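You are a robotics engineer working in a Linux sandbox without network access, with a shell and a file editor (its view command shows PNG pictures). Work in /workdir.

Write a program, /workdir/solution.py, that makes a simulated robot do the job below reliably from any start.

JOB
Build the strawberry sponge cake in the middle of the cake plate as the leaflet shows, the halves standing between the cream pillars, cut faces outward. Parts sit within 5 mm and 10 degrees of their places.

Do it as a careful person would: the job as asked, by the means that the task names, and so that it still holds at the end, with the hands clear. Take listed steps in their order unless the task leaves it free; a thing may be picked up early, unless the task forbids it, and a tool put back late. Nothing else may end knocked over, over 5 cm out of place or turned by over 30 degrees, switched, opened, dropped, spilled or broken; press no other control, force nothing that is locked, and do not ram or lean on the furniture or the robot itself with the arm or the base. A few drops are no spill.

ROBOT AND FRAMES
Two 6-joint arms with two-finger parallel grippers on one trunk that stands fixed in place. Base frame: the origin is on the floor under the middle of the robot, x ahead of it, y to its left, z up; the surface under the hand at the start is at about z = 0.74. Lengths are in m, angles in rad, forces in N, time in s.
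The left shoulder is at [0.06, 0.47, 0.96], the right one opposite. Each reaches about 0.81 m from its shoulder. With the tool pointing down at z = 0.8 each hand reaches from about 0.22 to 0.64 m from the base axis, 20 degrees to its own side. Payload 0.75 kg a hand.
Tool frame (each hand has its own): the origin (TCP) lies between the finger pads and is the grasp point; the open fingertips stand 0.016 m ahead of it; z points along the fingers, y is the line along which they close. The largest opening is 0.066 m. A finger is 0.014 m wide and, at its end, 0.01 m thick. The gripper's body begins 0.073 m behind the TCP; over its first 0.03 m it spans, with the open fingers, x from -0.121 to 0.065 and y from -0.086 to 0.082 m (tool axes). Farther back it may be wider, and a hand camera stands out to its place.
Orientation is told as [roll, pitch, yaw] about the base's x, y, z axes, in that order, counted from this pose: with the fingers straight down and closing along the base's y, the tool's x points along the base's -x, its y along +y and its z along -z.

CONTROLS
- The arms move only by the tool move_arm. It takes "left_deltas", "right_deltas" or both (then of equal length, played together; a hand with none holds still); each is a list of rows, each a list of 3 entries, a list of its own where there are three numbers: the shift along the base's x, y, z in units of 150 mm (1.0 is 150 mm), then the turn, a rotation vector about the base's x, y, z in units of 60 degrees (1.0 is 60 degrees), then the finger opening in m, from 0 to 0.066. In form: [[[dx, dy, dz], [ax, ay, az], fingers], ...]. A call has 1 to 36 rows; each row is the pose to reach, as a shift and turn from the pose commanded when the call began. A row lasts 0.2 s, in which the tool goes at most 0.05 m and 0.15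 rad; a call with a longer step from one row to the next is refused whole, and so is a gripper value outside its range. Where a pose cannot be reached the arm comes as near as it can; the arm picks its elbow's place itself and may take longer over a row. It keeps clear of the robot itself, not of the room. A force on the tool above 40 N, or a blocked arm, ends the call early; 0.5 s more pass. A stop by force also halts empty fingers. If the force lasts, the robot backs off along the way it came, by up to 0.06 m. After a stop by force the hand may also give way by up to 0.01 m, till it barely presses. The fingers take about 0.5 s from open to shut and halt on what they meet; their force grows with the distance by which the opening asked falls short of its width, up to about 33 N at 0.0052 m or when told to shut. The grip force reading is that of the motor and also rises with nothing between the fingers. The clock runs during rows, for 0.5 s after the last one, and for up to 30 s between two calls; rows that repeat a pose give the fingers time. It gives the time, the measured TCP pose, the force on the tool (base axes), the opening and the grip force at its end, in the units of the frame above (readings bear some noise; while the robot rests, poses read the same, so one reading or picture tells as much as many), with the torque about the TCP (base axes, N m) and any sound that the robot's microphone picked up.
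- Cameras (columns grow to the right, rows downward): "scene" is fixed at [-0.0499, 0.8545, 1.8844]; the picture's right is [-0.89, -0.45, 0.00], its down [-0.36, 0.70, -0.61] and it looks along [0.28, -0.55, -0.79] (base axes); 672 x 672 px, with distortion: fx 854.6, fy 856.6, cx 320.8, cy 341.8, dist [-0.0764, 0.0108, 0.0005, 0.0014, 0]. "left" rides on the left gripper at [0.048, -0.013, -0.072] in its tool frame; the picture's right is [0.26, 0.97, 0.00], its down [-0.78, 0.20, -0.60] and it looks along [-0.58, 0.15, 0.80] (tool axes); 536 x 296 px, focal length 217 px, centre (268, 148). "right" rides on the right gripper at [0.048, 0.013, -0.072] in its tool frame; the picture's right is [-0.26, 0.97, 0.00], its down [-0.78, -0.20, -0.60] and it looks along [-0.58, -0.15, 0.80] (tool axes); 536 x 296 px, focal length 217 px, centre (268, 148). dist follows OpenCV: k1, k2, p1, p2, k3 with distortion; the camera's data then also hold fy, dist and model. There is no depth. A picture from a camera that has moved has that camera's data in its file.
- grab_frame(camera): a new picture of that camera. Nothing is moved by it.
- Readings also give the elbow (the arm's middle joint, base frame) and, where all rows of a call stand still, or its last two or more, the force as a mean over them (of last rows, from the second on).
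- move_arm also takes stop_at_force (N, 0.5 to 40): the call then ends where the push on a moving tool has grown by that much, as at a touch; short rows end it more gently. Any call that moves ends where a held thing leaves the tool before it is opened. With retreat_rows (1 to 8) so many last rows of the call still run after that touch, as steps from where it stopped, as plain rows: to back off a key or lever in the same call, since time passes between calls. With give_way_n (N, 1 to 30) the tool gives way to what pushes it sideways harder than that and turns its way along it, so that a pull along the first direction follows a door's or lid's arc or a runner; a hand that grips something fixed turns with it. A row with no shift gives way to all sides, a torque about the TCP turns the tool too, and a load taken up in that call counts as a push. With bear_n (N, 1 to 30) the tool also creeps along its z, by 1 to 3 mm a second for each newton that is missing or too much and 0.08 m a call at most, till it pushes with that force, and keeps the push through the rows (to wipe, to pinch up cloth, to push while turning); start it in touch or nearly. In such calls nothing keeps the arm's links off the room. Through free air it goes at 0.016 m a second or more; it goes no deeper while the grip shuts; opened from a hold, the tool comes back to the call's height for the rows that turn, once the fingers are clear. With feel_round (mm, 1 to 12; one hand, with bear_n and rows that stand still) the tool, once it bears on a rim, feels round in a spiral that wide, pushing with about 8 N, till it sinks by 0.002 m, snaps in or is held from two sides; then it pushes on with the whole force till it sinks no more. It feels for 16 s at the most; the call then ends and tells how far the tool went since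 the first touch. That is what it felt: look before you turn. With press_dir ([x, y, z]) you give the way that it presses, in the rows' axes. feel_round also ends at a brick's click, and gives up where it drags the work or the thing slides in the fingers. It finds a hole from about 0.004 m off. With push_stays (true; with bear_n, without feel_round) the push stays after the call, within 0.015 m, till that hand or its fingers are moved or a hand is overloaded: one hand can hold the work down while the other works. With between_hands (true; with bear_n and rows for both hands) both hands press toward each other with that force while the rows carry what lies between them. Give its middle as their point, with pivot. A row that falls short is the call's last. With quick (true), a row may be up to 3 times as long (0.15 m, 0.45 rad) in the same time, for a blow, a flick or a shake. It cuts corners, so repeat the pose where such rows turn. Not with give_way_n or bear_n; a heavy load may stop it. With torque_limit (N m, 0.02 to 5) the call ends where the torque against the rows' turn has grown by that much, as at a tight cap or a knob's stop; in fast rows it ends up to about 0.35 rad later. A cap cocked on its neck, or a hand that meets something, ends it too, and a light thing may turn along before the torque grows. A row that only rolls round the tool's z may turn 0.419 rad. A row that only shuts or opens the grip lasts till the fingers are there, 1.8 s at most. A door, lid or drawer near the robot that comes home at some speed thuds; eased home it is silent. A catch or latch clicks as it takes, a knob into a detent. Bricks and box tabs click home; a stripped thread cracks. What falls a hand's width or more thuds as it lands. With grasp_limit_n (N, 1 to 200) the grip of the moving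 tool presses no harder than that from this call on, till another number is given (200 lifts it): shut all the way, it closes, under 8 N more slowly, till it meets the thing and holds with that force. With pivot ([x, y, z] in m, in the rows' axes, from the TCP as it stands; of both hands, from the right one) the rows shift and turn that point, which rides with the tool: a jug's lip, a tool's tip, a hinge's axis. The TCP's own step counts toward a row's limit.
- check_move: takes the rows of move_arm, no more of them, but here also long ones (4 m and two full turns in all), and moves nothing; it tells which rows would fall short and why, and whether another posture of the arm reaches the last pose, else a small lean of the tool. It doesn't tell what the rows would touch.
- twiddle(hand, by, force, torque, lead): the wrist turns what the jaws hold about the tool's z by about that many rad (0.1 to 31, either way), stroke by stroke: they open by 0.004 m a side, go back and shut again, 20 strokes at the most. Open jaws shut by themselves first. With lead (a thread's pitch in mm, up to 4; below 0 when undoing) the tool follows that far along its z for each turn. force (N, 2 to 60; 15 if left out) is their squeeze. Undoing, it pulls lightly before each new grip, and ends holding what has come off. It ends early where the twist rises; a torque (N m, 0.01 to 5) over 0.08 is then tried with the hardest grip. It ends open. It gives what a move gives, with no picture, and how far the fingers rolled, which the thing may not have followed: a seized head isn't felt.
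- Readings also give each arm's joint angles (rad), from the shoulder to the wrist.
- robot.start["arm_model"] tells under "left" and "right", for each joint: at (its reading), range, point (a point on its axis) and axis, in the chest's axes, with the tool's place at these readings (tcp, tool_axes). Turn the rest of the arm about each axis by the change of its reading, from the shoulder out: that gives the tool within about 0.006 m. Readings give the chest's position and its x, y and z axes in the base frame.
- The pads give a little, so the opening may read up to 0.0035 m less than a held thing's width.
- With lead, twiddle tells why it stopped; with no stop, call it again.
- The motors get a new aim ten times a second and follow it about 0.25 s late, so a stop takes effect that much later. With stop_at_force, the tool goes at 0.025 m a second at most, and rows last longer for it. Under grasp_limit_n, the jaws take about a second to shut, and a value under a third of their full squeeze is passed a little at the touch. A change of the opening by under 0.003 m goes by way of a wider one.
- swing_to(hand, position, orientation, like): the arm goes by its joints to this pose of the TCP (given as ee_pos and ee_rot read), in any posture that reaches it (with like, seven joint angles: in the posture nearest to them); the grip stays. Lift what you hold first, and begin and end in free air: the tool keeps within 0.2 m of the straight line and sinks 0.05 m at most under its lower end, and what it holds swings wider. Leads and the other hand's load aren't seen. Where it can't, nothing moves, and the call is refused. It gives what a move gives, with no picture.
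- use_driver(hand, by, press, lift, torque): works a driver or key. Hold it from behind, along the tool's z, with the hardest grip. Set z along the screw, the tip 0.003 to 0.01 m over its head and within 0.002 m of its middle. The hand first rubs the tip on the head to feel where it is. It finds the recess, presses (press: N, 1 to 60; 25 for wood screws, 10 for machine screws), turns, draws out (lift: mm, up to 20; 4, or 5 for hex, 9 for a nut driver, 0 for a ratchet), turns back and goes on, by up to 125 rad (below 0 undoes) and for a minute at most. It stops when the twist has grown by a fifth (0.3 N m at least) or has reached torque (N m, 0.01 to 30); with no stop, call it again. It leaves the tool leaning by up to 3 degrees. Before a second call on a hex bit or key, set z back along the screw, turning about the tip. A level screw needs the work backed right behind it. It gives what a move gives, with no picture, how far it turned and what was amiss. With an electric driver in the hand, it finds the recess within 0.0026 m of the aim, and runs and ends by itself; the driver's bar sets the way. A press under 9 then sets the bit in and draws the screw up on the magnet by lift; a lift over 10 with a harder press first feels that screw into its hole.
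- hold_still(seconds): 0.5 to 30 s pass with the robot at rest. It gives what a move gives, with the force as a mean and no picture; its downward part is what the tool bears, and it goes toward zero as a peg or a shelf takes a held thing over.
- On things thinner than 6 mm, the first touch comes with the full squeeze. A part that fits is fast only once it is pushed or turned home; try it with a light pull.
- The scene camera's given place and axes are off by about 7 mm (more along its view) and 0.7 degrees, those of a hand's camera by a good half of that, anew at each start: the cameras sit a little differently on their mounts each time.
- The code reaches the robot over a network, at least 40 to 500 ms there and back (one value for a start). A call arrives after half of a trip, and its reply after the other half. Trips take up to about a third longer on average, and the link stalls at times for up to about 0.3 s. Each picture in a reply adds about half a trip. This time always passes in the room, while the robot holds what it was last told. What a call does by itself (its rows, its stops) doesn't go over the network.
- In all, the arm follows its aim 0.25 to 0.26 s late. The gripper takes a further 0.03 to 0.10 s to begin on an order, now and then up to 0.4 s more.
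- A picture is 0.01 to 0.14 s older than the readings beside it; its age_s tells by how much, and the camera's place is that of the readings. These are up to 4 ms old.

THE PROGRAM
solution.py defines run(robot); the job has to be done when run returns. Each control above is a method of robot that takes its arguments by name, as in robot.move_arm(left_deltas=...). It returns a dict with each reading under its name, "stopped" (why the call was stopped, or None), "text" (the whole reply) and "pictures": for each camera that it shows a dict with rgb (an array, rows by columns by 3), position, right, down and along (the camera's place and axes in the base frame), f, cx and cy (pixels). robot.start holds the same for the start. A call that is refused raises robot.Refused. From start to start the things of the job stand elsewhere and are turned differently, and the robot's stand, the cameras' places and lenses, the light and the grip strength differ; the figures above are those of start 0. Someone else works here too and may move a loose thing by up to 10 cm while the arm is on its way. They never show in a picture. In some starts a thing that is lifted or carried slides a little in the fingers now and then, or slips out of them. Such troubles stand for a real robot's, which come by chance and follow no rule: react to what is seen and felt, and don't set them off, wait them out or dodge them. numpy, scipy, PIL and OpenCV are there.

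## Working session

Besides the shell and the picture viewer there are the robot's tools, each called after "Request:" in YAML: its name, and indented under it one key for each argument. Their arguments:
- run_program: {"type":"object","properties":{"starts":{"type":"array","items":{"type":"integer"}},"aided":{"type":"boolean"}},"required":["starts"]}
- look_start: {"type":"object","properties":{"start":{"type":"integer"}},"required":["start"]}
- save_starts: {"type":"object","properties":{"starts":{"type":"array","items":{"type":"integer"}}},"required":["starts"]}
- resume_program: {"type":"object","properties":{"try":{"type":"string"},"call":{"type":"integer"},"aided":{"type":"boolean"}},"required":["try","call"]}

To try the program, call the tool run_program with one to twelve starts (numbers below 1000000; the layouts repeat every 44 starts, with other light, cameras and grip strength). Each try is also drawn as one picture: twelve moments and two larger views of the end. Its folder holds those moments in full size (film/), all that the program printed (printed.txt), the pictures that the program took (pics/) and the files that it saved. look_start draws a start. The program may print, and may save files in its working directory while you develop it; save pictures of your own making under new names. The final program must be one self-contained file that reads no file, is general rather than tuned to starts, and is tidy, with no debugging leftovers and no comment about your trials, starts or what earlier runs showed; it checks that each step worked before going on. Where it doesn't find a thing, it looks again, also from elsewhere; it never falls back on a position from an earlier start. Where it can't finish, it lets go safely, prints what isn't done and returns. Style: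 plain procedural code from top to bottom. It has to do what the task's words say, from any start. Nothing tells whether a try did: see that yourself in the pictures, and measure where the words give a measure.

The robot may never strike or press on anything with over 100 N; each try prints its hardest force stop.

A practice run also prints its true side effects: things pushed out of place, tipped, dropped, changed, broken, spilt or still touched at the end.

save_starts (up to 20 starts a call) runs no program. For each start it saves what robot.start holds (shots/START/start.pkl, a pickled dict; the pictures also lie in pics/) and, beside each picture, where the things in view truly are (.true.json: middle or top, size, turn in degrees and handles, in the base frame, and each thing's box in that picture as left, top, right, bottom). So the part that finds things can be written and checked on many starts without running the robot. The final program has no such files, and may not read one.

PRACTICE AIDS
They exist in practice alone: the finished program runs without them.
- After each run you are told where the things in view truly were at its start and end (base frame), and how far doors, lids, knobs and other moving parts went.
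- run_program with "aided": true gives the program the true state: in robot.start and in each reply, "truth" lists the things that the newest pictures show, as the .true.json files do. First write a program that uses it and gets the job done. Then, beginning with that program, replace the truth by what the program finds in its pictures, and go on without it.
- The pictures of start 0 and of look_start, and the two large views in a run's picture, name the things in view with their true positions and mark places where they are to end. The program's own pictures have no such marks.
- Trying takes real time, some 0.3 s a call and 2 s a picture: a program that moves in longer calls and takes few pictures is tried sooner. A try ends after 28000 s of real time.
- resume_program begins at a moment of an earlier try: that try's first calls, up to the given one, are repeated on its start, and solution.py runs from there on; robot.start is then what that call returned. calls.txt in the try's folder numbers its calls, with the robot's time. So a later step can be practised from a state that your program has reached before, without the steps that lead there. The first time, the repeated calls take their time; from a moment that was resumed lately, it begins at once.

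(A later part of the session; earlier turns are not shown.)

```bash
cd /workdir; cat src/10_head.py src/30_motion.py
```

```text
"""Builds the strawberry sponge cake of the leaflet with two arms and their hand cameras.

The arms first calibrate themselves on the plate's rings and find every part. Then each part goes to its place in
hops: it is measured from close by, gripped, carried, put down and measured again. A part that no single hop can
place is put down on the way for a new grip or for the other hand; one that has slipped or been moved is sought anew.
"""
from contextlib import suppress
from itertools import product
from types import SimpleNamespace as Record

import cv2
import numpy as np
from scipy.ndimage import gaussian_filter1d, map_coordinates
from scipy.optimize import linear_sum_assignment
from scipy.spatial.transform import Rotation

UP = np.array([0.0, 0.0, 1.0])
SIXTH = np.pi / 3

# The robot. Joints: waist, shoulder, elbow, forearm roll, wrist pitch, wrist roll.
HANDS = ("left", "right")
SIDE = {"left": 1, "right": -1}
SHOULDER = {hand: np.array([0.06, 0.47 * SIDE[hand], 0.96]) for hand in HANDS}
UPPER_ARM, FOREARM, WRIST, KINK = np.hypot(0.3, 0.06), 0.3, 0.1997, np.arctan2(0.06, 0.3)
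REACH = 0.592
JOINT_LOW = np.array([-2.6, -1.2, 0.5, -2.6, 0.25, -2.95])
JOINT_HIGH = np.array([2.6, 1.2, 2.7, 2.6, 2.12, 2.95])
FINGERS_DOWN = np.diag([-1.0, 1.0, -1.0])
WIDEST = 0.066
PINCH, HOVER = 0.008, 0.04
SHORT_LIFT, SETTING_DOWN = 0.027, (0.018, 0.011, 0.005, -0.002)
FRICTION_LAG = np.array([2.5, 12, 6, 3.5, 3.5, 2]) * 1e-3

# The errors of an arm, which are found from pictures: of its joints, its camera's mount and its stand.
JOINTS, MOUNT_SHIFT, MOUNT_TURN, STAND_SHIFT, STAND_TURN = slice(0, 6), slice(6, 9), slice(9, 12), slice(12, 15), slice(15, 18)
LIKELY_ERRORS = np.array([20, 10, 10, 50, 25, 40, 4, 3, 4, 5, 5, 5, 4, 4, 2, 6, 6, 0.1]) * 1e-3
NO_ERRORS = np.zeros(18)

# The work place.
TABLE, TRAY_FLOOR, TRAY_RIM, PEDESTAL, PLATE_TOP = 0.74, 0.744, 0.752, 0.774, 0.75
TRAY_HALF = np.array([0.17, 0.14])
LEAFLET_LEAN, ABOVE_ALL = 0.44, 0.875

# Where the left hand goes for an overview, the right one opposite: x, y, heading and tilt in degrees.
OVERVIEW = [(0.52, 0.32, 60, 20), (0.33, 0.36, 40, 10), (0.46, 0.08, 20, 20), (0.25, 0.0, -20, 0),
            (0.25, 0.24, -20, 0), (0.39, 0.56, -80, 0), (0.52, 0.48, -80, 0), (0.46, 0.16, -100, 10)]

# Where in the left camera's picture a thing is best shown, clear of the fingers, in focal lengths from its centre.
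CLOSE_AIMS = [(-0.31, -0.44), (0.05, -0.42), (0.42, -0.37)]
WIDE_AIMS = [(-0.3, -0.33), (0.03, -0.27), (0.36, -0.25)]
CAKE_AIMS = [(0.03, -0.1)]

# The parts in the order of the leaflet, and the sponge that each hand finds on its tray.
STEPS = ("pillared sponge", "half", "nested sponge", "berry", "pick", "rose")
SPONGES = {"right": "nested sponge", "left": "pillared sponge"}

# What the planner counts for putting a part down and gripping it anew.
HOP_COST = 3.0

world = Record()
dice = np.random.default_rng(0)


class Unfinished(Exception):
    """A step of the job cannot be done."""


class Lost(Exception):
    """A part is not where it should be, or a move has failed; the step is tried again."""


# ---------------------------------------------------------------- kinematics

def turn(axis, angle):
    """Rotation matrices about axis 0, 1 or 2."""
    angle = np.asarray(angle, float)
    i, j = (axis + 1) % 3, (axis + 2) % 3
    R = np.zeros(angle.shape + (3, 3))
    R[..., axis, axis] = 1
    R[..., i, i] = R[..., j, j] = np.cos(angle)
    R[..., j, i] = np.sin(angle)
    R[..., i, j] = -np.sin(angle)
    return R


def rotation(vector):
    vector = np.asarray(vector, float)
    return Rotation.from_rotvec(vector.reshape(-1, 3)).as_matrix().reshape(vector.shape + (3,))


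def turn_between(A, B):
    """The rotation vector that takes the axes A to B."""
    return Rotation.from_matrix(B @ np.swapaxes(A, -1, -2)).as_rotvec()


def place(p, R, points):
    """Points given in the frames (p, R), in the base frame."""
    return p[..., None, :] + points @ np.swapaxes(R, -1, -2)


def attitude(heading, tilt, roll=0.0):
    """Tool axes: the fingers lean by tilt from straight down toward the heading."""
    return turn(2, heading) @ turn(1, -np.asarray(tilt)) @ turn(0, roll) @ FINGERS_DOWN


def wrap(angle, period=2 * np.pi):
    return (angle + period / 2) % period - period / 2


def length(v):
    return np.linalg.norm(v, axis=-1)


def unit(v):
    return v / np.maximum(length(v), 1e-12)[..., None]


def outward(angle):
    angle = np.asarray(angle, float)
    return np.stack([np.cos(angle), np.sin(angle), 0 * angle], -1)


def bearing(v):
    return np.arctan2(v[..., 1], v[..., 0])


def forward(hand, q, errors=None):
    """TCP and tool axes when the joints read q."""
    errors = world.arm[hand].errors if errors is None else errors
    q = q + errors[JOINTS]
    waist = rotation(errors[STAND_TURN]) @ turn(2, q[..., 0])
    upper = waist @ turn(1, q[..., 1] + KINK)
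    fore = waist @ turn(1, q[..., 1] + q[..., 2])
    R = fore @ turn(2, q[..., 3]) @ turn(1, q[..., 4]) @ turn(2, q[..., 5])
    return SHOULDER[hand] + errors[STAND_SHIFT] + UPPER_ARM * upper[..., 2] + FOREARM * fore[..., 2] + WRIST * R[..., 2], R


def inverse(hand, p, R, errors=None, stretch=REACH + 0.004):
    """The joints' readings for a tool pose, elbow up; beyond reach the arm points there, stretched."""
    errors = world.arm[hand].errors if errors is None else errors
    stand = rotation(errors[STAND_TURN])
    wrist = (p - WRIST * R[..., 2] - SHOULDER[hand] - errors[STAND_SHIFT]) @ stand
    span = np.clip(length(wrist), 0.1, stretch)
    bend = np.arccos((span ** 2 - UPPER_ARM ** 2 - FOREARM ** 2) / (2 * UPPER_ARM * FOREARM))
    waist, elbow = bearing(wrist), bend + KINK
    shoulder = (np.arctan2(length(wrist[..., :2]), wrist[..., 2]) - KINK
                - np.arctan2(FOREARM * np.sin(bend), UPPER_ARM + FOREARM * np.cos(bend)))
    M = np.swapaxes(stand @ turn(2, waist) @ turn(1, shoulder + elbow), -1, -2) @ R
    return np.stack([waist, shoulder, elbow, np.arctan2(M[..., 1, 2], M[..., 0, 2]), np.arccos(np.clip(M[..., 2, 2], -1, 1)),
                     np.arctan2(M[..., 2, 1], -M[..., 2, 0])], -1) - errors[JOINTS]


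def extension(hand, p, R):
    """How far the wrist is from the shoulder."""
    return length(p - WRIST * R[..., 2] - SHOULDER[hand] - world.arm[hand].errors[STAND_SHIFT])


def from_shoulder(p):
    """The level distance to the nearer shoulder."""
    return np.min([length((p - SHOULDER[hand])[..., :2]) for hand in HANDS], 0)


def reachable(hand, p, R):
    q = inverse(hand, p, R)
    return (extension(hand, p, R) < REACH) & (q > JOINT_LOW).all(-1) & (q < JOINT_HIGH).all(-1)


def read_pose(hand):
    R = Rotation.from_euler("xyz", world.reply[hand + "_ee_rot"]).as_matrix() @ FINGERS_DOWN
    return np.array(world.reply[hand + "_ee_pos"]), R


def readings(hand, p, R):
    """The joints' readings behind a pose that the robot reports."""
    return inverse(hand, p, R, NO_ERRORS, UPPER_ARM + FOREARM - 1e-6)


def joints(hand):
    return readings(hand, *read_pose(hand))


def gap(hand):
    return world.reply[hand + "_gripper_width"]


def tool(hand):
    """Where the tool truly is."""
    return forward(hand, joints(hand))


# ---------------------------------------------------------------- motion

def sag(q):
    """By how much the soft joints must be led to bear the arm's weight."""
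    upper, fore = np.sin(q[1] + KINK), np.sin(q[1] + q[2])
    return 1e-3 * np.array([0, -11 * (upper + fore), -8 * fore, 8 * fore * np.sin(q[3]) * np.sin(q[4]), 0, 0])


def command_for(hand, q):
    """The pose to command for the joints to read q, ahead of sag and friction."""
    return forward(hand, q + sag(q) + FRICTION_LAG * world.arm[hand].moving, NO_ERRORS)


def renew_command(hand):
    """Takes the arm to rest where the robot's own commanded pose puts it."""
    world.arm[hand].command = command_for(hand, joints(hand))


def send(hand, poses, **options):
    """Plays the commanded poses as rows, minding the grip; tells whether they all ran."""
    arm = world.arm[hand]
    for first in range(0, len(poses), 20):
        part, (p0, R0) = poses[first:first + 20], arm.command
        rows = [[((p - p0) / 0.15).tolist(), (turn_between(R0, R) / SIXTH).tolist(), arm.opening] for p, R in part]
        world.reply = world.robot.move_arm(**{hand + "_deltas": rows}, **options)
        arm.command, (p, R) = part[-1], read_pose(hand)
        ran = not world.reply["stopped"] and length(p - part[-1][0]) < 0.07 and length(turn_between(R, part[-1][1])) < 0.2
        if not ran:
            log("ASTRAY", (p - arm.command[0]) * 1e3, np.degrees(turn_between(R, arm.command[1])))
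            renew_command(hand)
        if arm.hop and abs(gap(hand) - arm.hop.grip.width) > arm.hop.grip.play:
            log("BAD GRIP", gap(hand))
            raise Lost("the %s is not held as it should be" % arm.hop.thing.kind)
        if not ran:
            return False
    return True


def drive(hand, path):
    """Follows a path of joint angles, one to a row."""
    arm = world.arm[hand]
    poses, before, stroke = [arm.command], joints(hand), np.zeros(6)
    for q in path:
        stroke = np.where(stroke * (q - before) > 0, stroke, 0) + q - before
        arm.moving, before = np.where(np.abs(stroke) > 0.002, np.sign(stroke), arm.moving), q
        (p0, R0), (p, R) = poses[-1], command_for(hand, q)
        twist = turn_between(R0, R)
        count = int(max(length(p - p0) / 0.049, length(twist) / 0.147)) + 1
        poses += [(p0 + (p - p0) * k, rotation(twist * k) @ R0) for k in np.arange(1, count + 1) / count]
    return send(hand, poses[1:] + poses[-1:])


def paced(hand, path, step):
    """Spaces a dense joint path into rows of at most step, starting and ending gently."""
    p, R = forward(hand, path)
    cost = np.maximum(length(np.diff(p, axis=0)) / step, length(turn_between(R[:-1], R[1:])) / 0.135)
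    done = np.r_[0, np.cumsum(cost + 1e-9)]
    speed = np.ones(int(done[-1] + 2.2))
    speed[0], speed[-1] = 0.5, 0.3
    marks = np.cumsum(speed) / speed.sum() * done[-1]
    return np.stack([np.interp(marks, done, angles) for angles in path.T], -1)


def straight(hand, start, end):
    share = np.linspace(0, 1, 12)[:, None]
    return inverse(hand, start[0] + share * (end[0] - start[0]),
                   rotation(share * turn_between(start[1], end[1])) @ start[1])


def trim(hand, p, R, gain):
    """Learns from where the free hand has come to rest; returns by how much it missed p."""
    arm, (p_now, R_now) = world.arm[hand], tool(hand)
    arm.command = arm.command[0] - gain * (p - p_now), rotation(-gain * turn_between(R_now, R)) @ arm.command[1]
    return p - p_now


def glide(hand, p, R, step=0.012, gain=0.0):
    """A straight move; returns by how much the hand missed p."""
    path = straight(hand, tool(hand), (p, R))
    ran = drive(hand, paced(hand, path, step))
    return trim(hand, *forward(hand, path[-1]), gain * ran)


def travel(hand, p, R):
    """Goes to a pose through the air, over whatever is in the way."""
    for _ in range(3):
        p0, R0 = tool(hand)
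        ends = hand_room(hand, np.array([p0, p]), np.array([R0, R]))
        for height in np.arange(min(p0[2], p[2]), 1.12, 0.02):
            up, down = (np.r_[a[:2], max(a[2], height)] for a in (p0, p))
            across = np.linspace(inverse(hand, up, R0), inverse(hand, down, R), 40)
            share = np.linspace(0, 1, 40)
            margin = np.minimum(0.05, 0.2 * np.minimum(share, 1 - share) * length(p - p0) + 0.025)
            if (hand_room(hand, *forward(hand, across)) > np.minimum(margin, max(0.02, ends.min() - 0.005))).all():
                break
        legs = [straight(hand, (p0, R0), (up, R0))] if up[2] > p0[2] + 0.001 else []
        legs += [across] + ([straight(hand, (down, R), (p, R))] if down[2] > p[2] + 0.001 else [])
        if drive(hand, np.vstack([paced(hand, leg, 0.036) for leg in legs])):
            trim(hand, *forward(hand, legs[-1][-1]), 0.5)
            return
        p0, R0 = tool(hand)
        glide(hand, p0 + 0.04 * UP, R0)
    raise Lost("the %s arm is blocked" % hand)


def use(hand):
    """Parks every arm but this one on its own side."""
    for other in HANDS:
        if other != hand and not world.arm[other].parked:
            travel(other, np.array([0.26, 0.5 * SIDE[other], 1.03]), attitude(0.0, 0.0))
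        world.arm[other].parked = other != hand


def fingers(hand, opening, **options):
    """Opens or shuts the fingers; returns how far apart they end."""
    arm = world.arm[hand]
    arm.opening = float(opening)
    send(hand, [arm.command] * 2, **options)
    return gap(hand)
```

```bash
cd /workdir; cat src/70_carry.py src/80_job.py src/90_run.py
```

```text
# ---------------------------------------------------------------- carrying

def choose_spins(hop):
    """Fixes the tool's pose in the part's frame, and the very pose in which the part is put down."""
    thing, end, shape = hop.thing, hop.end, KINDS[hop.thing.kind]
    hand, hold = HANDS.index(hop.hand), shape.holds[hop.hold]
    here, there = (grip_costs(thing.kind, pose.p, pose.R, thing)[hand, hop.hold] for pose in (thing, end))
    spins = turn(2, np.arange(shape.spins) * 2 * np.pi / shape.spins)
    swing = np.arccos(np.clip((np.einsum("aij,bij->ab", thing.R @ spins, end.R @ spins) - 1) / 2, -1, 1))
    costs = here[:, None] + there + 0.3 * swing
    first, last = np.unravel_index(costs.argmin(), costs.shape)
    if hop.turns is not None:
        first, last = hop.turns
    hop.grip = Record(p=spins[first] @ hold.p, R=spins[first] @ hold.R, width=hold.width, opening=hold.opening, play=0.005)
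    hop.end = new_thing(thing.kind, end.p, end.R @ spins[last] @ spins[first].T)


def gripped(pose, grip):
    """The tool's pose when it holds a part at this pose."""
    return pose.p + pose.R @ grip.p, pose.R @ grip.R


def lower(hand, p, R, heights, drift=0.0):
    """Comes down to a pose in stages, correcting the aim on the way, till something is in the way; returns the miss."""
    for height in heights[:-1]:
        miss = glide(hand, p + height * UP, R, gain=0.7)
        DEV.stages.append(miss * 1e3)
        if miss[2] < -0.014:
            return miss - height * UP
    return glide(hand, p + heights[-1] * UP + drift, R, step=0.006)


def confirm_part(view, thing):
    """Tells from a close picture whether a small part has stayed, and refines its place."""
    kind, views, stuck = thing.kind, thing.views + [view], KINDS[thing.kind].sunk and upright(thing)
    spread = np.array([0.001, 0.001, 0, 0, 0, 0.05 * (kind == "half")])
    p, R, _ = search(lambda p, R, _: match(kind, views, p, R, 0, stuck), centre(thing)[None], thing.R[None], spread, 5)
    log("confirm %.2f" % match(kind, [view], p[None], R[None], 0, stuck)[0], (p - centre(thing)) * 1e3, "%.1f" % np.degrees(length(turn_between(thing.R, R))))
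    thing.p, thing.R = p - R @ middle(kind), R
    return match(kind, [view], p[None], R[None], 0, stuck)[0] > 0.4 * KINDS[kind].sure


def confirm_sponge(view, sponge):
    """Tells from a close picture whether a sponge has stayed, going by the dark hole in its hub."""
    feet = sponge.p + ground_grid(np.zeros(3), 0.003, 0.0015).reshape(-1, 3)
    top = KINDS[sponge.kind].posts[1, 2]
    hole, hub = (colour_at(view, "dark", place(feet, sponge.R, lathe([(radius, top)]))) for radius in (0.0045, 0.011))
    log("confirm %.3f" % np.clip(np.nan_to_num(hole - hub), -0.2, 0.2).mean(-1).max())
    return np.clip(np.nan_to_num(hole - hub), -0.2, 0.2).mean(-1).max() > 0.12


def check_stem(hop):
    """Measures with both cameras how a part with a stem sits in the fingers; tells whether it can be stuck in so."""
    hand, grip, kind = hop.hand, hop.grip, hop.thing.kind
    views, (tool_p, tool_R) = [snap(hand)], tool(hand)
    R0 = tool_R @ grip.R.T
    p0, spread = tool_p + R0 @ (middle(kind) - grip.p), np.array([0.0015] * 3 + [0.08] * 3)
    views += look_across(hand, p0 - 0.5 * R0 @ middle(kind))

    def score(p, R, coarseness):
        unlikely = (length(p - p0) / 0.003) ** 2 + (length(turn_between(R0, R)) / 0.15) ** 2
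        return match(kind, views, p, R, coarseness) - 0.015 * np.log1p(unlikely)

    moves = dice.normal(size=(600, 6)) * spread * dice.uniform(0, 3, (600, 1))
    p, R, best = search(score, p0 + moves[:, :3], rotation(moves[:, 3:]) @ R0, spread, 12)
    log("stem %.2f" % best, "was %.2f" % match(kind, views, p0[None], R0[None])[0], len(views), "head", (p - p0) * 1e3 @ tool_R, "turn", np.degrees(turn_between(R0, R)) @ tool_R, "tip", (p - p0 - (R - R0) @ middle(kind)) * 1e3)
    DEV.held(p0, R0, p, R)
    if best > 0.5 * KINDS[kind].sure:
        grip.p, grip.R = middle(kind) + R.T @ (tool_p - p), R.T @ tool_R
        world.arm[hand].load = (hull(kind) - grip.p) @ grip.R
    p, R = gripped(hop.end, grip)
    within_reach = reachable(hand, p, R) and extension(hand, p + KINDS[kind].sunk * UP, R) < REACH + 0.007
    return within_reach and grip_room(hand, p[None], R[None], grip, posts())[0] > -0.008


def let_go(hop, rise):
    arm = world.arm[hop.hand]
    arm.hop, arm.load = None, np.zeros((0, 3))
    fingers(hop.hand, hop.grip.opening)
    p, R = tool(hop.hand)
    glide(hop.hand, p + rise * UP, R)


def leave(thing, p, R, fallen=False):
    """Notes where a part has been left, with whatever it bears."""
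    borne = riders(thing)
    take_along(borne, thing, new_thing(thing.kind, p, R))
    for rider in borne:
        rider.seen_by = None
    thing.p, thing.R, thing.seen_by, thing.looks, thing.fallen = p, R, None, 0, fallen
    world.things.append(thing)


def lay_aside(hop):
    """Lowers a part that cannot go to its place: a small one on to a free spot, a sponge on to what is under it."""
    hand, (p, R) = hop.hand, tool(hop.hand)
    points = np.vstack([world.arm[hand].load, finger(gap(hand), 1), finger(gap(hand), -1)])
    if hop.thing.kind in SMALL:
        attitudes = np.vstack([turn(2, np.arange(12) * np.pi / 6) @ axes for axes in (R, FINGERS_DOWN)])
        spots = free_spots(hop.thing)[:, None] + (HOVER - (attitudes[:, 2] @ points.T).min(-1))[:, None] * UP
        attitudes = np.broadcast_to(attitudes, spots.shape + (3,))
        costs = pose_costs(hand, spots - (HOVER - 0.002) * UP, attitudes, hop.grip, posts())
        costs += 2 * length(spots - p) + 3 * (np.arange(24) >= 12)
        if np.isfinite(costs).any():
            with suppress(Lost):
                travel(hand, best_of(spots, -costs)[0], best_of(attitudes, -costs)[0])
    p, R = tool(hand)
    glide(hand, np.r_[p[:2], floor_under(p, hop.thing.kind not in SMALL) - (points @ R[2]).min()], R)


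def empty_hands():
    """Ends a carry that has gone wrong, with the part put down and the hand clear of it."""
    for hand, arm in world.arm.items():
        hop, arm.hop = arm.hop, None
        if hop:
            if len(arm.load) and gap(hand) > 0.003:
                lay_aside(hop)
            p, R = tool(hand)
            R = R @ hop.grip.R.T
            p = p - R @ hop.grip.p
            let_go(hop, 2 * HOVER)
            if hop.thing.kind not in SMALL:
                leave(hop.thing, np.r_[p[:2], floor_under(p, for_sponge=True)], turn(2, bearing(R[:, 0])), True)


def pick_up(hop, rise):
    """Checks from just above that the part is still there, grips it and lifts it."""
    hand, thing, grip, arm = hop.hand, hop.thing, hop.grip, world.arm[hop.hand]
    use(hand)
    fingers(hand, grip.opening)
    p, R = gripped(thing, grip)
    travel(hand, p + HOVER * UP, R)
    thing.seen_by = None
    if not (confirm_part if thing.kind in SMALL else confirm_sponge)(snap(hand), thing):
        raise Lost("the %s has moved" % thing.kind)
    p, R = gripped(thing, grip)
    miss = lower(hand, p, R, (0.028, 0.012, 0.0))
    log("grasp", hand, thing.kind, "miss", miss * 1e3, "tilt %.0f" % np.degrees(np.arccos(min(1, -R[2, 2]))), "h %.0f" % (grip.p[2] * 1e3), *DEV.stages[-2:])
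    if length(miss) > 0.008:
        world.blocked.append((p, R))
        glide(hand, p + 2 * HOVER * UP, R)
        raise Lost("the fingers cannot get round the " + thing.kind)
    forget(thing)
    arm.hop = hop
    fingers(hand, 0.0, grasp_limit_n=12 if thing.kind in SMALL else 200)
    grip.p = grip.p - thing.R.T @ (miss - R[:, 1] * (miss @ R[:, 1]))
    arm.load = (hull(thing.kind) - grip.p) @ grip.R
    DEV.gap = gap(hand)
    glide(hand, p + rise * UP, R, gain=0.7)


def put_down(hop, heights):
    """Lowers the part and lets it go, unless something stops it short; tells whether it is down.

    A sponge that lands askew is set down over again. The pick can drag the sponges, so it leans toward the plate's middle.
    """
    hand, kind, (p, R) = hop.hand, hop.thing.kind, gripped(hop.end, hop.grip)
    into_cake = kind == "pick" and on_cake(hop.end)
    miss = lower(hand, p, R, heights, np.clip(the("plate").p - hop.end.p, -0.003, 0.003) * (1, 1, 0) * into_cake)
    for _ in range(2 * (kind not in SMALL)):
        if length(miss[:2]) > 0.0014 and miss[2] > -0.012:
            log("again", miss * 1e3)
            higher = max(0, -0.002 - miss[2])
            glide(hand, p + (SHORT_LIFT + higher) * UP, R)
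            miss = lower(hand, p, R, np.add(SETTING_DOWN, (higher, higher, higher, 0)))
    log("put", "miss", miss * 1e3, "gap %.1f %.1f" % (DEV.gap * 1e3, gap(hand) * 1e3), "tilt %.0f" % np.degrees(np.arccos(min(1, -R[2, 2]))), *DEV.stages[-3:])
    if miss[2] < (-0.011 if kind in SMALL else -0.02):
        glide(hand, p + (heights[0] + 0.012) * UP, R)
        return False
    let_go(hop, HOVER)
    leave(hop.thing, hop.end.p, hop.end.R)
    return True


def carry(hop):
    """Takes a part from where it is to the end of the hop."""
    if hop.grip is None:
        choose_spins(hop)
    thing, hand, sunk = hop.thing, hop.hand, KINDS[hop.thing.kind].sunk
    if thing.kind not in SMALL and not thing.fallen and length(hop.end.p - thing.p) < 0.07:
        pick_up(hop, SHORT_LIFT)
        if put_down(hop, SETTING_DOWN):
            return
    else:
        pick_up(hop, HOVER + sunk * upright(thing))
        sunk *= upright(hop.end)
        DEV.tag += " held"
        for _ in range(3 if sunk else 1):
            p, R = gripped(hop.end, hop.grip)
            travel(hand, p + (sunk + HOVER) * UP, R)
            if sunk and not check_stem(hop):
                break
            if put_down(hop, (sunk + 0.028, sunk + 0.012, sunk + 0.005, 0.001 if sunk else -0.0015)):
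                return
    layers()[-1].seen_by = None
    raise Lost("the %s does not go into its place" % thing.kind)


# ---------------------------------------------------------------- the steps of the leaflet

def axis_of(layer):
    """The foot of the cake's axis in a sponge: halfway between its own middle and the plate's, if these nearly agree."""
    shift = (the("plate").p - layer.p) * (1, 1, 0)
    return layer.p + shift / 2 * (length(shift) < 0.006)


def places(kind):
    """Where the parts of a kind belong, going by the layer under them; the nested sponge waits till the halves are checked."""
    angles = np.arange(6) * SIXTH
    if kind == "pillared sponge":
        return [new_thing(kind, the("plate").p + 0.01 * UP)]
    lower_layer = the("pillared sponge")
    if kind == "half":
        foot = axis_of(lower_layer) if all(on_cake(half) for half in known("half")) else lower_layer.p
        return [new_thing(kind, foot + R @ (0.07, 0, 0.03), R) for R in lower_layer.R @ turn(2, angles + SIXTH / 2)]
    if kind == "nested sponge" and not all(half.seen_by for half in known("half")):
        right_pedestal = min(known("pedestal"), key=lambda pedestal: pedestal.p[1])
        return [new_thing(kind, np.r_[right_pedestal.p[:2], PEDESTAL], lower_layer.R)]
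    if kind == "nested sponge":
        return [new_thing(kind, np.r_[axis_of(lower_layer)[:2], PLATE_TOP + 0.064], lower_layer.R)]
    upper_layer = the("nested sponge")
    if kind == "berry":
        return [new_thing(kind, axis_of(upper_layer) + R @ (0.056, 0, 0.03)) for R in upper_layer.R @ turn(2, angles)]
    return [new_thing(kind, upper_layer.p + {"pick": -0.023, "rose": 0.0295}[kind] * UP)]


def offset(thing, goal):
    """How far a part is from a place, as a share of the 5 mm and 10 degrees allowed; a hole centres a stem by itself."""
    shift = centre(thing) - centre(goal)
    tilt = np.arccos(min(1, thing.R[2, 2]))
    spins = KINDS[thing.kind].spins
    yaw = abs(wrap(bearing(thing.R[:, 0]) - bearing(goal.R[:, 0]), 2 * np.pi / spins)) * (spins <= 6)
    sideways = 0.015 if KINDS[thing.kind].sunk else 0.005
    return max(length(shift[:2]) / sideways, abs(shift[2]) / 0.008, max(tilt, yaw) / np.radians(10))


def sort_out(kind):
    """The parts of a kind that are not yet in place, and the places that are still open."""
    loose, goals = [], places(kind)
    for thing in known(kind):
        goal = min(goals, key=lambda goal: offset(thing, goal))
        if offset(thing, goal) < thing.slack:
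            goals = [other for other in goals if other is not goal]
        else:
            loose.append(thing)
    return loose, goals


def apart(p, things):
    return min(length(p - thing.p) for thing in things)


def work_site():
    """Where on the plate the pillared sponge stands while it gets its halves: nearer a shoulder if the plate is far off."""
    site = places("pillared sponge")[0]
    ways = [(SHOULDER[hand] - site.p) * (1, 1, 0) for hand in HANDS]
    way = ways[int(length(ways[0]) > max(0.7, length(ways[1]) + 0.05))]
    if length(way) > 0.645:
        site.p = site.p + unit(way) * min(0.05, length(way) - 0.625)
    return site


def turning_hop(goals, handy):
    """A hop that turns the pillared sponge on the spot, to bring open places to where they are handy."""
    sponge, end = the("pillared sponge"), work_site()
    end.R = turn(2, SIXTH * np.round(bearing(sponge.R[:, 0]) / SIXTH))
    costs = grip_costs(sponge.kind, sponge.p, sponge.R, sponge)
    tool_p, tool_R = tool_poses(sponge.kind, sponge.p[None], sponge.R[None])
    rolls = np.array([inverse(hand, tool_p[0], tool_R[0])[..., 5] for hand in HANDS])
    options = []
    for sixths in (-2, -1, 1, 2):
        turned = [sponge.p + turn(2, sixths * SIXTH) @ (goal.p - sponge.p) for goal in goals]
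        gaps = np.array([apart(p, handy) for p in turned])
        both = costs + np.roll(grip_costs(sponge.kind, end.p, end.R, sponge), -sixths, 2)
        both[np.abs(rolls - np.roll(rolls, -sixths, 2)) > 2.8] = np.inf
        both[[HANDS.index(hand) for hand in HANDS if world.arm[hand].parked]] += 1
        gain = 3 * (gaps < 0.02).sum() - 40 * gaps.min()
        options.append((both.min() - gain, sixths, np.unravel_index(both.argmin(), both.shape)))
    cost, sixths, (hand, hold, spin) = min(options)
    return Record(thing=sponge, hand=HANDS[hand], hold=hold, end=end, goal=end, cost=cost, turns=(spin, (spin + sixths) % 6),
                  grip=None)


def handy_places():
    """The places between the pillars that a hand gets at with ease."""
    everywhere, others = places("half"), world.things
    world.things = [thing for thing in others if thing.kind != "half"]
    costs = [(grip_costs("half", spot.p, spot.R, None).min((1, 2)) + (0, 1.5)).min() for spot in everywhere]
    world.things = others
    return [spot for spot, cost in zip(everywhere, costs) if cost <= max(1.7, min(costs) + 0.8)]


def next_hop(loose, goals):
    """What to carry next for these parts to fill these places; a part that has toppled on the cake comes first."""
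    for thing in loose:
        if on_cake(thing) and toppled(thing):
            hop = eased(plan([thing], goals), [thing], goals)
            if np.isfinite(hop.cost):
                return hop
    if loose[0].kind == "half":
        if length(the("pillared sponge").p - work_site().p) > 0.012:
            return plan(known("pillared sponge"), [work_site()])
        handy = handy_places()
        if all(apart(goal.p, handy) > 0.02 for goal in goals):
            return turning_hop(goals, handy)
        goals = [goal for goal in goals if apart(goal.p, handy) < 0.02]
    astray = [thing for thing in loose if on_cake(thing) and apart(thing.p, goals) < 0.04]
    if loose[0].kind == "berry" and not astray:
        goals = [max(goals, key=lambda goal: from_shoulder(goal.p))]
    pool = astray or [thing for thing in loose if not on_cake(thing)] or loose
    hop = plan([thing for thing in pool if not toppled(thing)] or pool[:1], goals)
    return eased(hop, loose, goals) if hop.cost > 4 * HOP_COST and hop.thing.kind in SMALL else hop


def nearer_hand(thing):
    return min(HANDS, key=lambda hand: length(thing.p - SHOULDER[hand]) + 0.12 * world.arm[hand].parked)


def work(hop, candidates):
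    """Does the next thing that the hop needs: a look at the cake, a look at the part, or the hop itself.

    A part that misses its place may have nudged the cake, so both are then measured anew.
    """
    if np.isinf(hop.cost):
        unseen = [thing for thing in candidates if thing.seen_by is None]
        if not unseen:
            raise Unfinished("the %s cannot be gripped and brought to its place" % candidates[0].kind)
        return measure(min(HANDS, key=lambda hand: length(unseen[0].p - SHOULDER[hand])), unseen[0])
    log("plan", hop.thing.kind, hop.hand, "%.1f" % hop.cost, hop.thing.p * 1e3, hop.end.p * 1e3, hop.turns)
    DEV.tag = hop.thing.kind
    if length((hop.end.p - the("plate").p)[:2]) < 0.125 and layers()[-1].seen_by != hop.hand:
        sight(hop.hand, layers())
    elif hop.thing.seen_by != hop.hand:
        measure(hop.hand, hop.thing)
    else:
        final = hop.end is hop.goal and not hop.turns
        hop.thing.slack = min(0.9, hop.thing.slack + 0.08 * final)
        hop.thing.fetches += hop.goal is None
        carry(hop)
        DEV.tag = "after " + hop.thing.kind
        measure(hop.hand, hop.thing)
        log("OFFSET %.2f" % min(offset(hop.thing, goal) for goal in places(hop.thing.kind)))
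        if final and hop.thing.kind in SMALL and offset(hop.thing, hop.goal) > hop.thing.slack:
            layers()[-1].seen_by = hop.thing.seen_by = None


def recover(setback):
    """Frees the hands after a setback, so that the step can begin anew."""
    log("LOST", setback)
    world.setbacks += 1
    if world.setbacks > 25:
        raise Unfinished(setback)
    empty_hands()


def build(kind):
    """Brings all parts of a kind to their places, measuring each before and after it is carried."""
    DEV.mark(kind)
    world.step = kind
    for _ in range(30 + 25 * KINDS[kind].count):
        try:
            for sponge in sponges():
                if sponge.fallen and not sponge.seen_by:
                    sight(nearer_hand(sponge), [sponge])
            search_table(kind)
            loose, goals = sort_out(kind)
            if not goals:
                return
            work(next_hop(loose, goals), loose)
        except Lost as setback:
            recover(setback)
    raise Unfinished("the %s does not stay in place" % kind)


def fetch_rose():
    """Brings the rose nearer if it lies far off, where the cake would come to hide it."""
    for _ in range(8):
        try:
            search_table("rose")
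            rose = the("rose")
            if from_shoulder(centre(rose)) < 0.63:
                return
            hop = fetch(rose)
            if rose.seen_by and (np.isinf(hop.cost) or from_shoulder(centre(hop.end)) > from_shoulder(centre(rose)) - 0.02):
                return
            work(hop, [rose])
        except Lost as setback:
            recover(setback)


def review(kinds, leeway):
    """Looks at the cake afresh, and closely at each part that may have moved since; tells whether all are in place."""
    hand, parts = nearer_hand(layers()[-1]), [thing for thing in world.things if thing.kind in kinds]
    try:
        views = sight(hand, layers())
        for thing in sorted(parts, key=lambda thing: bearing(thing.p - the("plate").p)):
            thing.slack = max(thing.slack, leeway if thing.kind in SMALL else leeway - 0.2)
            shifted = thing.kind in ("half", "berry") and length(thing.p - thing.seen_at) > 0.002
            log("review", thing.kind, thing.seen_by, shifted, thing.kind == "berry" and not shows(views, thing))
            if thing.seen_by is None or shifted or thing.kind == "berry" and not shows(views, thing):
                measure(hand, thing)
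    except Lost as setback:
        recover(setback)
        return False
    log("in place", [(kind, ["%.2f" % min(offset(thing, goal) for goal in places(kind)) for thing in known(kind)]) for kind in set(kinds)])
    return not any(sort_out(kind)[1] for kind in kinds)


def complete(kinds):
    """Builds a stage of the cake, over again if one of its steps has upset another."""
    for leeway in (0.7, 0.8, 0.85, 0.9, 0.95, 1.0):
        for kind in kinds:
            build(kind)
        if review(kinds, leeway):
            return
    raise Unfinished("the %s does not stay in place" % " or ".join(sorted(set(kinds))))


def wake(robot):
    """Sets up what is known before the first look."""
    world.robot, world.reply, world.arm, world.setbacks, world.step = robot, robot.start, {}, 0, STEPS[0]
    world.things, world.trays, world.blocked, world.back, world.front = [], [], [], 0.56, 0.0
    for hand in HANDS:
        (p, R), picture = read_pose(hand), robot.start["pictures"][hand]
        world.arm[hand] = Record(errors=NO_ERRORS, mount=(R.T @ (picture["position"] - p), R.T @ picture_axes(picture)),
                                 opening=WIDEST, hop=None, load=np.zeros((0, 3)), moving=np.zeros(6), parked=False)
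        renew_command(hand)


def first_look():
    """Surveys the work place, from other angles if something is not found."""
    for attempt in range(4):
        with suppress(Lost):
            take_stock(survey(0.25 * attempt * (-1) ** attempt))
            log("stock", [missing(k) for k in SMALL], world.front, world.back, [(t.kind[:3], (t.p * 1e3).round()) for t in world.things[:3] + known("rose")])
            return
    raise Unfinished("the plate and the sponges cannot be found")


def clear_hands():
    """Puts down whatever is held and parks both arms."""
    with suppress(Lost, world.robot.Refused):
        empty_hands()
        use(None)


def doubt_all():
    """Forgets where the loose parts are, so that they are looked for anew."""
    clear_hands()
    world.setbacks, world.blocked = 0, []
    for kind in SMALL:
        for thing in sort_out(kind)[0]:
            forget(thing)
    for thing in known("plate") + sponges():
        thing.seen_by = None


def build_cake():
    """Goes through the steps of the leaflet; after a dead end it looks at everything afresh and goes on."""
    for tries_left in (2, 1, 0):
        try:
            while len(layers()) < 3:
                complete(["pillared sponge", "half", "pillared sponge"])
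                complete(["nested sponge"])
            complete(["berry"])
            return complete(["pick", "rose", "berry"])
        except (Unfinished, world.robot.Refused) as reason:
            log("DEAD END", reason)
            if not tries_left:
                raise
            doubt_all()


def run(robot):
    wake(robot)
    try:
        first_look()
        fetch_rose()
        build_cake()
    except (Unfinished, robot.Refused) as reason:
        print("Not done: %s. Reason: %s." % (", ".join(STEPS[STEPS.index(world.step):]), reason))
    finally:
        clear_hands()
```

```bash
cd /workdir; cat src/60_plan.py src/20_room.py; cat dev/lg.sh
```

```text
# ---------------------------------------------------------------- planning

def tool_poses(kind, p, R):
    """The tool's pose for each pose of the part, each hold and each spin."""
    shape = KINDS[kind]
    spun = (R[:, None] @ turn(2, np.arange(shape.spins) * 2 * np.pi / shape.spins))[:, None]
    shift, axes = np.array([hold.p for hold in shape.holds]), np.array([hold.R for hold in shape.holds])
    return p[:, None, None] + (spun @ shift[:, None, :, None])[..., 0], spun @ axes[:, None]


def effort(hand, p, R):
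    """How awkward these tool poses are; infinite where the arm cannot take them."""
    cost = np.full(p.shape[:-1], np.inf)
    good = (np.abs(R[..., 2, 1]) < 0.6) & (R[..., 2, 2] < -0.25) & (extension(hand, p, R) < REACH)
    good[good] = reachable(hand, p[good], R[good]) & reachable(hand, p[good] + HOVER * UP, R[good])
    p, R = p[good], R[good]
    _, _, _, roll, pitch, spin = inverse(hand, p, R).T
    tilt = np.arccos(-R[:, 2, 2].clip(-1, 1))
    cost[good] = (tilt ** 2 + 25 * np.maximum(0, tilt - 1.05) ** 2 + 10 * R[:, 2, 1] ** 2 + 0.04 * spin ** 2 + 0.1 * roll ** 2
                  + 3 * np.maximum(0, 0.45 - pitch) + (np.maximum(0, extension(hand, p, R) - 0.56) / 0.03) ** 2)
    return cost


def tightness(room):
    """What it costs to grip with so little room round the hand."""
    return np.where(room > -0.007, 0.005 / np.clip(room, 0.001, 0.01) - 0.5 + 5000 * np.maximum(0, 0.001 - room), np.inf)


def pose_costs(hand, p, R, grip, obstacles):
    """The effort of gripping at these tool poses, with the room round the hand and earlier mishaps counted in."""
    cost = effort(hand, p, R)
    good = np.isfinite(cost)
    cost[good] += tightness(grip_room(hand, p[good], R[good], grip, obstacles))
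    for spot, axes in world.blocked:
        cost += 8 * ((length(p - spot) < 0.02) & ((R * axes).sum((-1, -2)) > 2.8))
    return cost


def grip_costs(kind, p, R, without):
    """The cost of each hand, hold and spin for a part at one pose; a stem must also be brought over its hole."""
    shape = KINDS[kind]
    tool_p, tool_R = (poses[0] for poses in tool_poses(kind, p[None], R[None]))
    widths = np.array([hold.width for hold in shape.holds])
    costs = np.zeros((len(HANDS),) + tool_p.shape[:2])
    for hand, first in product(HANDS, np.unique(widths, return_index=True)[1]):
        alike = widths == widths[first]
        costs[HANDS.index(hand), alike] = pose_costs(hand, tool_p[alike], tool_R[alike], shape.holds[first], posts(without))
    if shape.sunk and R[2, 2] > 0.98:
        costs = np.maximum(costs, [effort(hand, tool_p + shape.sunk * UP, tool_R) for hand in HANDS])
    if "sponge" in kind:
        own_p, own_R = (poses[0, :, 0] for poses in tool_poses(kind, UP[None], np.eye(3)[None]))
        all_but_hub = np.delete(posts_of(new_thing(kind, UP)), 1, 0)
        costs += tightness(grip_room("left", own_p, own_R, shape.holds[0], all_but_hub))[:, None]
    return costs + np.array([hold.cost for hold in shape.holds])[:, None]


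def free_spots(thing, about=None):
    """Points on the table and the trays with room for a small part, the roomiest first, and the tops of bare pedestals.

    The part may be turned anyhow about its middle, or about another of its points.
    """
    sides = sorted(tray.p[1] for tray in world.trays)
    low = np.array([world.front + 0.02, sides[0] - TRAY_HALF[1], 0])
    high = np.array([world.back - 0.015, sides[1] + TRAY_HALF[1], 0])
    grid = ground_grid((low + high) / 2, (high - low)[:2] / 2, 0.01).reshape(-1, 3)
    room = np.minimum(grid - low, high - grid)[:, :2].min(-1)
    grid[:, 2] = floor_under(grid)
    for tray in world.trays:
        room = np.minimum(room, np.abs(over_rim(tray, grid)) + 0.005)
    for x, y, radius, _ in posts(thing):
        room = np.minimum(room, length(grid[:, :2] - (x, y)) - radius)
    room -= length(hull(thing.kind) - (middle(thing.kind) if about is None else about)).max() + 0.003
    spots = []
    while room.max() > 0:
        spots.append(grid[room.argmax()])
        room[length(grid - spots[-1]) < 0.045] = 0
    for pedestal in known("pedestal") if not KINDS[thing.kind].sunk else ():
        bare = all(length((sponge.p - pedestal.p)[:2]) > 0.09 for sponge in sponges())
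        if bare and vacant(pedestal.p + 0.045 * UP, thing.kind):
            spots.append(np.r_[pedestal.p[:2], PEDESTAL])
    return np.reshape(spots, (-1, 3))


def resting_places(thing):
    """Poses in which a small part can be put down for a new grip; from a slight lean it drops on to its foot."""
    kind, tilts = thing.kind, [np.eye(3)]
    halfway = (hull(kind).min(0) + hull(kind).max(0)) / 2
    spots = free_spots(thing, halfway)
    if KINDS[kind].sunk:
        tilts = turn(1, KINDS[kind].lies)
    elif toppled(thing):
        tilts = [turn(1, -0.19 * np.sign(thing.R[2, 0])), thing.R]
    yaws = np.arange(1 if kind == "berry" and len(tilts) == 1 else 12) * np.pi / 6
    R = np.vstack([turn(2, yaws) @ tilt for tilt in tilts])
    feet = -R @ halfway - (R[:, 2] @ (hull(kind) - halfway).T).min(-1)[:, None] * UP
    return (spots[:, None] + feet).reshape(-1, 3), np.tile(R, (len(spots), 1, 1))


def near_places(sponge, goal):
    """Free places beside a sponge's own where it stands firm, so that one hand can pass it to the other."""
    reaches = (0.012, 0.022, 0.04, 0.058, 0.08) if sponge.kind == "pillared sponge" else (0.012, 0.022)
    spots = goal.p + np.vstack([reach * outward(np.arange(12) * np.pi / 6) for reach in reaches])
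    for x, y, radius, top in posts(sponge):
        if top > goal.p[2] and length(goal.p[:2] - (x, y)) > 0.1:
            spots = spots[length(spots[:, :2] - (x, y)) > radius + 0.085]
    return spots, np.tile(goal.R, (len(spots), 1, 1))


def cost_to_go(spots, goal):
    """What is left to pay from each resting place, and with the part in hand by each hold."""
    in_hand = goal
    for _ in range(3):
        resting = (spots + in_hand).min(1) + HOP_COST
        in_hand = np.minimum(goal, (spots + resting[:, None]).min(0, initial=np.inf))
    return resting, in_hand


def dithering(thing):
    """What it costs each hand to take over a part that has been looked at again and again."""
    return np.array([[2 * max(0, thing.looks - 2) ** 2 * (thing.seen_by not in (hand, None))] for hand in HANDS])


def plan(things, goals):
    """The next hop toward filling the goals: the part, the hand, the hold, and where it is put down."""
    kind = things[0].kind
    sources = np.array([(grip_costs(kind, thing.p, thing.R, thing).min(-1) + dithering(thing)).ravel() for thing in things])
    ends = [grip_costs(kind, goal.p, goal.R, min(things, key=lambda t: length(t.p - goal.p))).min(-1).ravel() for goal in goals]
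    ends = np.where(np.less(ends, 5 * HOP_COST), ends, np.inf)
    p, R = resting_places(things[0]) if kind in SMALL else near_places(things[0], goals[0])
    tool_p, tool_R = tool_poses(kind, p, R)
    spots = np.hstack([effort(hand, tool_p, tool_R).min(-1) + [hold.cost for hold in KINDS[kind].holds] for hand in HANDS])
    overhang = 50 * np.maximum(0, length(p - goals[0].p) - 0.022)[:, None] * (kind not in SMALL)
    checked = set()
    while True:
        ways = [cost_to_go(spots + overhang, end) for end in ends]
        totals = np.array([(sources + in_hand).min(1) for _, in_hand in ways])
        pairs = zip(*linear_sum_assignment(np.minimum(totals, 100)))
        g, t = min(pairs, key=lambda pair: totals[pair])
        if np.isinf(totals[g, t]):
            return Record(thing=things[t], cost=np.inf)
        resting, in_hand = ways[g]
        option = (sources[t] + in_hand).argmin()
        hand, hold = divmod(option, len(KINDS[kind].holds))
        hop = Record(thing=things[t], hand=HANDS[hand], hold=hold, goal=goals[g], cost=totals[g, t], turns=None, grip=None)
        if ends[g][option] <= in_hand[option]:
            hop.end = goals[g]
            return hop
        spot = (spots[:, option] + resting).argmin()
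        if spot in checked:
            hop.end = new_thing(kind, p[spot], R[spot])
            return hop
        checked.add(spot)
        spots[spot] = grip_costs(kind, p[spot], R[spot], things[t]).min(-1).ravel()


def fetch(thing):
    """A hop that brings a small part nearer, held anyhow, for when no proper hold gets at it."""
    headings, tilts = np.radians(np.meshgrid(np.arange(0, 360, 10), STEEP[STEEP >= 0]))
    R, here = attitude(headings, tilts), centre(thing)
    width = 2 * length((KINDS[thing.kind].bodies[0][1] - middle(thing.kind))[:, :2]).max() - 0.008
    grip, spots, options = Record(width=width, opening=min(WIDEST, width + 0.016), play=0.8 * width), free_spots(thing), []
    remote = 20 * np.maximum(0, from_shoulder(spots) - 0.55)
    for hand, pinch in product(HANDS, PINCH + width * np.array([0, 0.2])):
        taking = (pose_costs(hand, here - pinch * R[..., 2], R, grip, posts(thing))
                  + 3 * (R[..., 1] @ thing.R[:, 2]) ** 2 + 3 * (pinch > PINCH))
        for k in np.argsort(remote + 9 * (length((spots - SHOULDER[hand])[:, :2]) > 0.66), kind="stable")[:6]:
            there = spots[k] + (here[2] - floor_under(here)) * UP
            leaving = pose_costs(hand, there - pinch * R[..., 2], R, grip, posts(thing)) + remote[k]
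            swing = wrap(headings[:, None] - headings[..., None])
            costs = taking[..., None] + leaving[:, None] + 0.3 * np.abs(swing)
            best = np.unravel_index(costs.argmin(), costs.shape)
            options.append((costs[best], hand, pinch, R[best[:2]], there, turn(2, swing[best])))
    if not options:
        return Record(thing=thing, cost=np.inf)
    cost, hand, pinch, R, there, swing = min(options, key=lambda option: option[0])
    grip.p, grip.R = middle(thing.kind) - pinch * thing.R.T @ R[:, 2], thing.R.T @ R
    end = new_thing(thing.kind, there + swing @ (thing.p - here), swing @ thing.R)
    return Record(thing=thing, hand=hand, grip=grip, end=end, goal=None, turns=None,
                  cost=cost + (2 + 2 * thing.fetches) * HOP_COST)


def eased(hop, loose, goals):
    """A costly hop, or a fetch in its stead if that makes the rest easier; with no way at all, any part may be fetched."""
    thing, rough = hop.thing, fetch(hop.thing)
    if np.isfinite(rough.cost):
        here, (thing.p, thing.R) = (thing.p, thing.R), (rough.end.p, rough.end.R)
        rest = plan([thing], goals).cost
        thing.p, thing.R = here
        if rough.cost + rest < hop.cost:
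            return rough
    if np.isfinite(hop.cost):
        return hop
    others = [fetch(other) for other in loose if other.fetches < 3 and (toppled(other) or not on_cake(other))]
    return min([hop] + others, key=lambda option: option.cost)


# ---------------------------------------------------------------- room to move

def finger(opening, sign):
    """Points on one finger, in the tool frame."""
    z = np.array([0.0165, 0.013, 0.009, 0.004, -0.002, -0.008, -0.015, -0.022, -0.03, -0.04, -0.05, -0.062, -0.073])
    knots = [-0.073, -0.048, -0.03, 0.0, 0.0185]
    half_width = np.interp(z, knots, [0.028, 0.028, 0.02, 0.01, 0.0045])
    inner = np.interp(z, knots, [0.006, 0.006, 0.004, 0.0015, 0.0])
    outer = np.interp(z, knots, [0.026, 0.026, 0.021, 0.01, 0.002])
    return np.vstack([np.stack([a * half_width, sign * (opening / 2 + y), z], -1)
                      for a in (-1, 0, 1) for y in (inner, outer)])


def block(x, y, z):
    return np.stack(np.meshgrid(np.linspace(*x), np.linspace(*y), np.linspace(*z)), -1).reshape(-1, 3)


def housing(hand):
    """Points on the fingers' rail, the camera and the motor, in the tool frame."""
    camera_y = -0.013 * SIDE[hand]
    return np.vstack([block((-0.04, 0.025, 4), (-0.086, 0.086, 9), (-0.105, -0.07, 2)),
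                      block((0.042, 0.065, 3), (camera_y - 0.012, camera_y + 0.012, 3), (-0.097, -0.073, 2)),
                      block((-0.127, -0.07, 4), (-0.03, 0.03, 4), (-0.147, -0.093, 2)),
                      block((-0.04, 0.04, 2), (-0.03, 0.03, 2), (-0.22, -0.16, 2))])


def posts_of(thing):
    """Upright cylinders that cover a thing: x, y, radius and top."""
    shape = KINDS[thing.kind].posts
    tops = place(thing.p, thing.R, shape[:, :3])
    return np.c_[tops[:, :2], shape[:, 3], tops[:, 2] + length(thing.R[:2, 2]) * shape[:, 3]]


def posts(without=None):
    return np.vstack([np.zeros((0, 4))] + [posts_of(thing) for thing in world.things if thing is not without])


def over_rim(tray, points):
    """How far the points are outside the middle line of a tray's rim."""
    local = np.abs((points - tray.p) @ tray.R)[..., :2]
    return (local - TRAY_HALF + 0.002).max(-1)


def clearance(clouds, obstacles):
    """The room left round each cloud of points; a height counts 2.5 times as much as a distance."""
    clouds = clouds.astype(np.float32)
    x, y, z = np.moveaxis(clouds, -1, 0)
    room = np.minimum(2.5 * (z - TABLE), (world.back - x) * np.cos(LEAFLET_LEAN) + (z - TABLE) * np.sin(LEAFLET_LEAN))
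    for tray in world.trays:
        outside = over_rim(tray, clouds)
        room = np.minimum(room, np.maximum(np.abs(outside) - 0.002, 2.5 * (z - TRAY_RIM)))
        room = np.minimum(room, np.maximum(outside, 2.5 * (z - TRAY_FLOOR)))
    room = room.min(-1)
    mean = clouds.mean(-2)
    extent, lowest = length(clouds[..., :2] - mean[..., None, :2]).max(-1), z.min(-1)
    for px, py, radius, top in obstacles.astype(np.float32):
        near = np.maximum(length(mean[..., :2] - (px, py)) - extent - radius, 2.5 * (lowest - top)) < room
        distance = np.maximum(np.hypot(x[near] - px, y[near] - py) - radius, 2.5 * (z[near] - top))
        room[near] = np.minimum(room[near], distance.min(-1))
    return room


def hand_room(hand, p, R):
    """The clearance of the hand, and of what it holds, at these poses."""
    points = np.vstack([finger(gap(hand), 1), finger(gap(hand), -1), housing(hand), world.arm[hand].load])
    return clearance(place(p, R, points), posts())


def grip_room(hand, p, R, grip, obstacles):
    """The clearance of the hand at these poses, both open and shut on a part; the housing needs more than the fingers."""
    points = np.vstack([finger(span, sign) for span in (grip.width, grip.opening) for sign in (1, -1)])
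    return np.minimum(clearance(place(p, R, points), obstacles), clearance(place(p, R, housing(hand)), obstacles) - 0.01)
# usage: lg.sh RUN from to [exclude-regex]
sed 's/array//g; s/np.float64//g; s/np.int64//g; s/  */ /g; s/\[ /[/g; s/ \]/]/g' /workdir/runs/$1/log.txt | awk -v a=$2 -v b=$3 '($1+0>=a && $1+0<=b){$2="";$3="";print}' | grep -Ev "${4:-xxxx}" | cut -c1-${5:-170}
```

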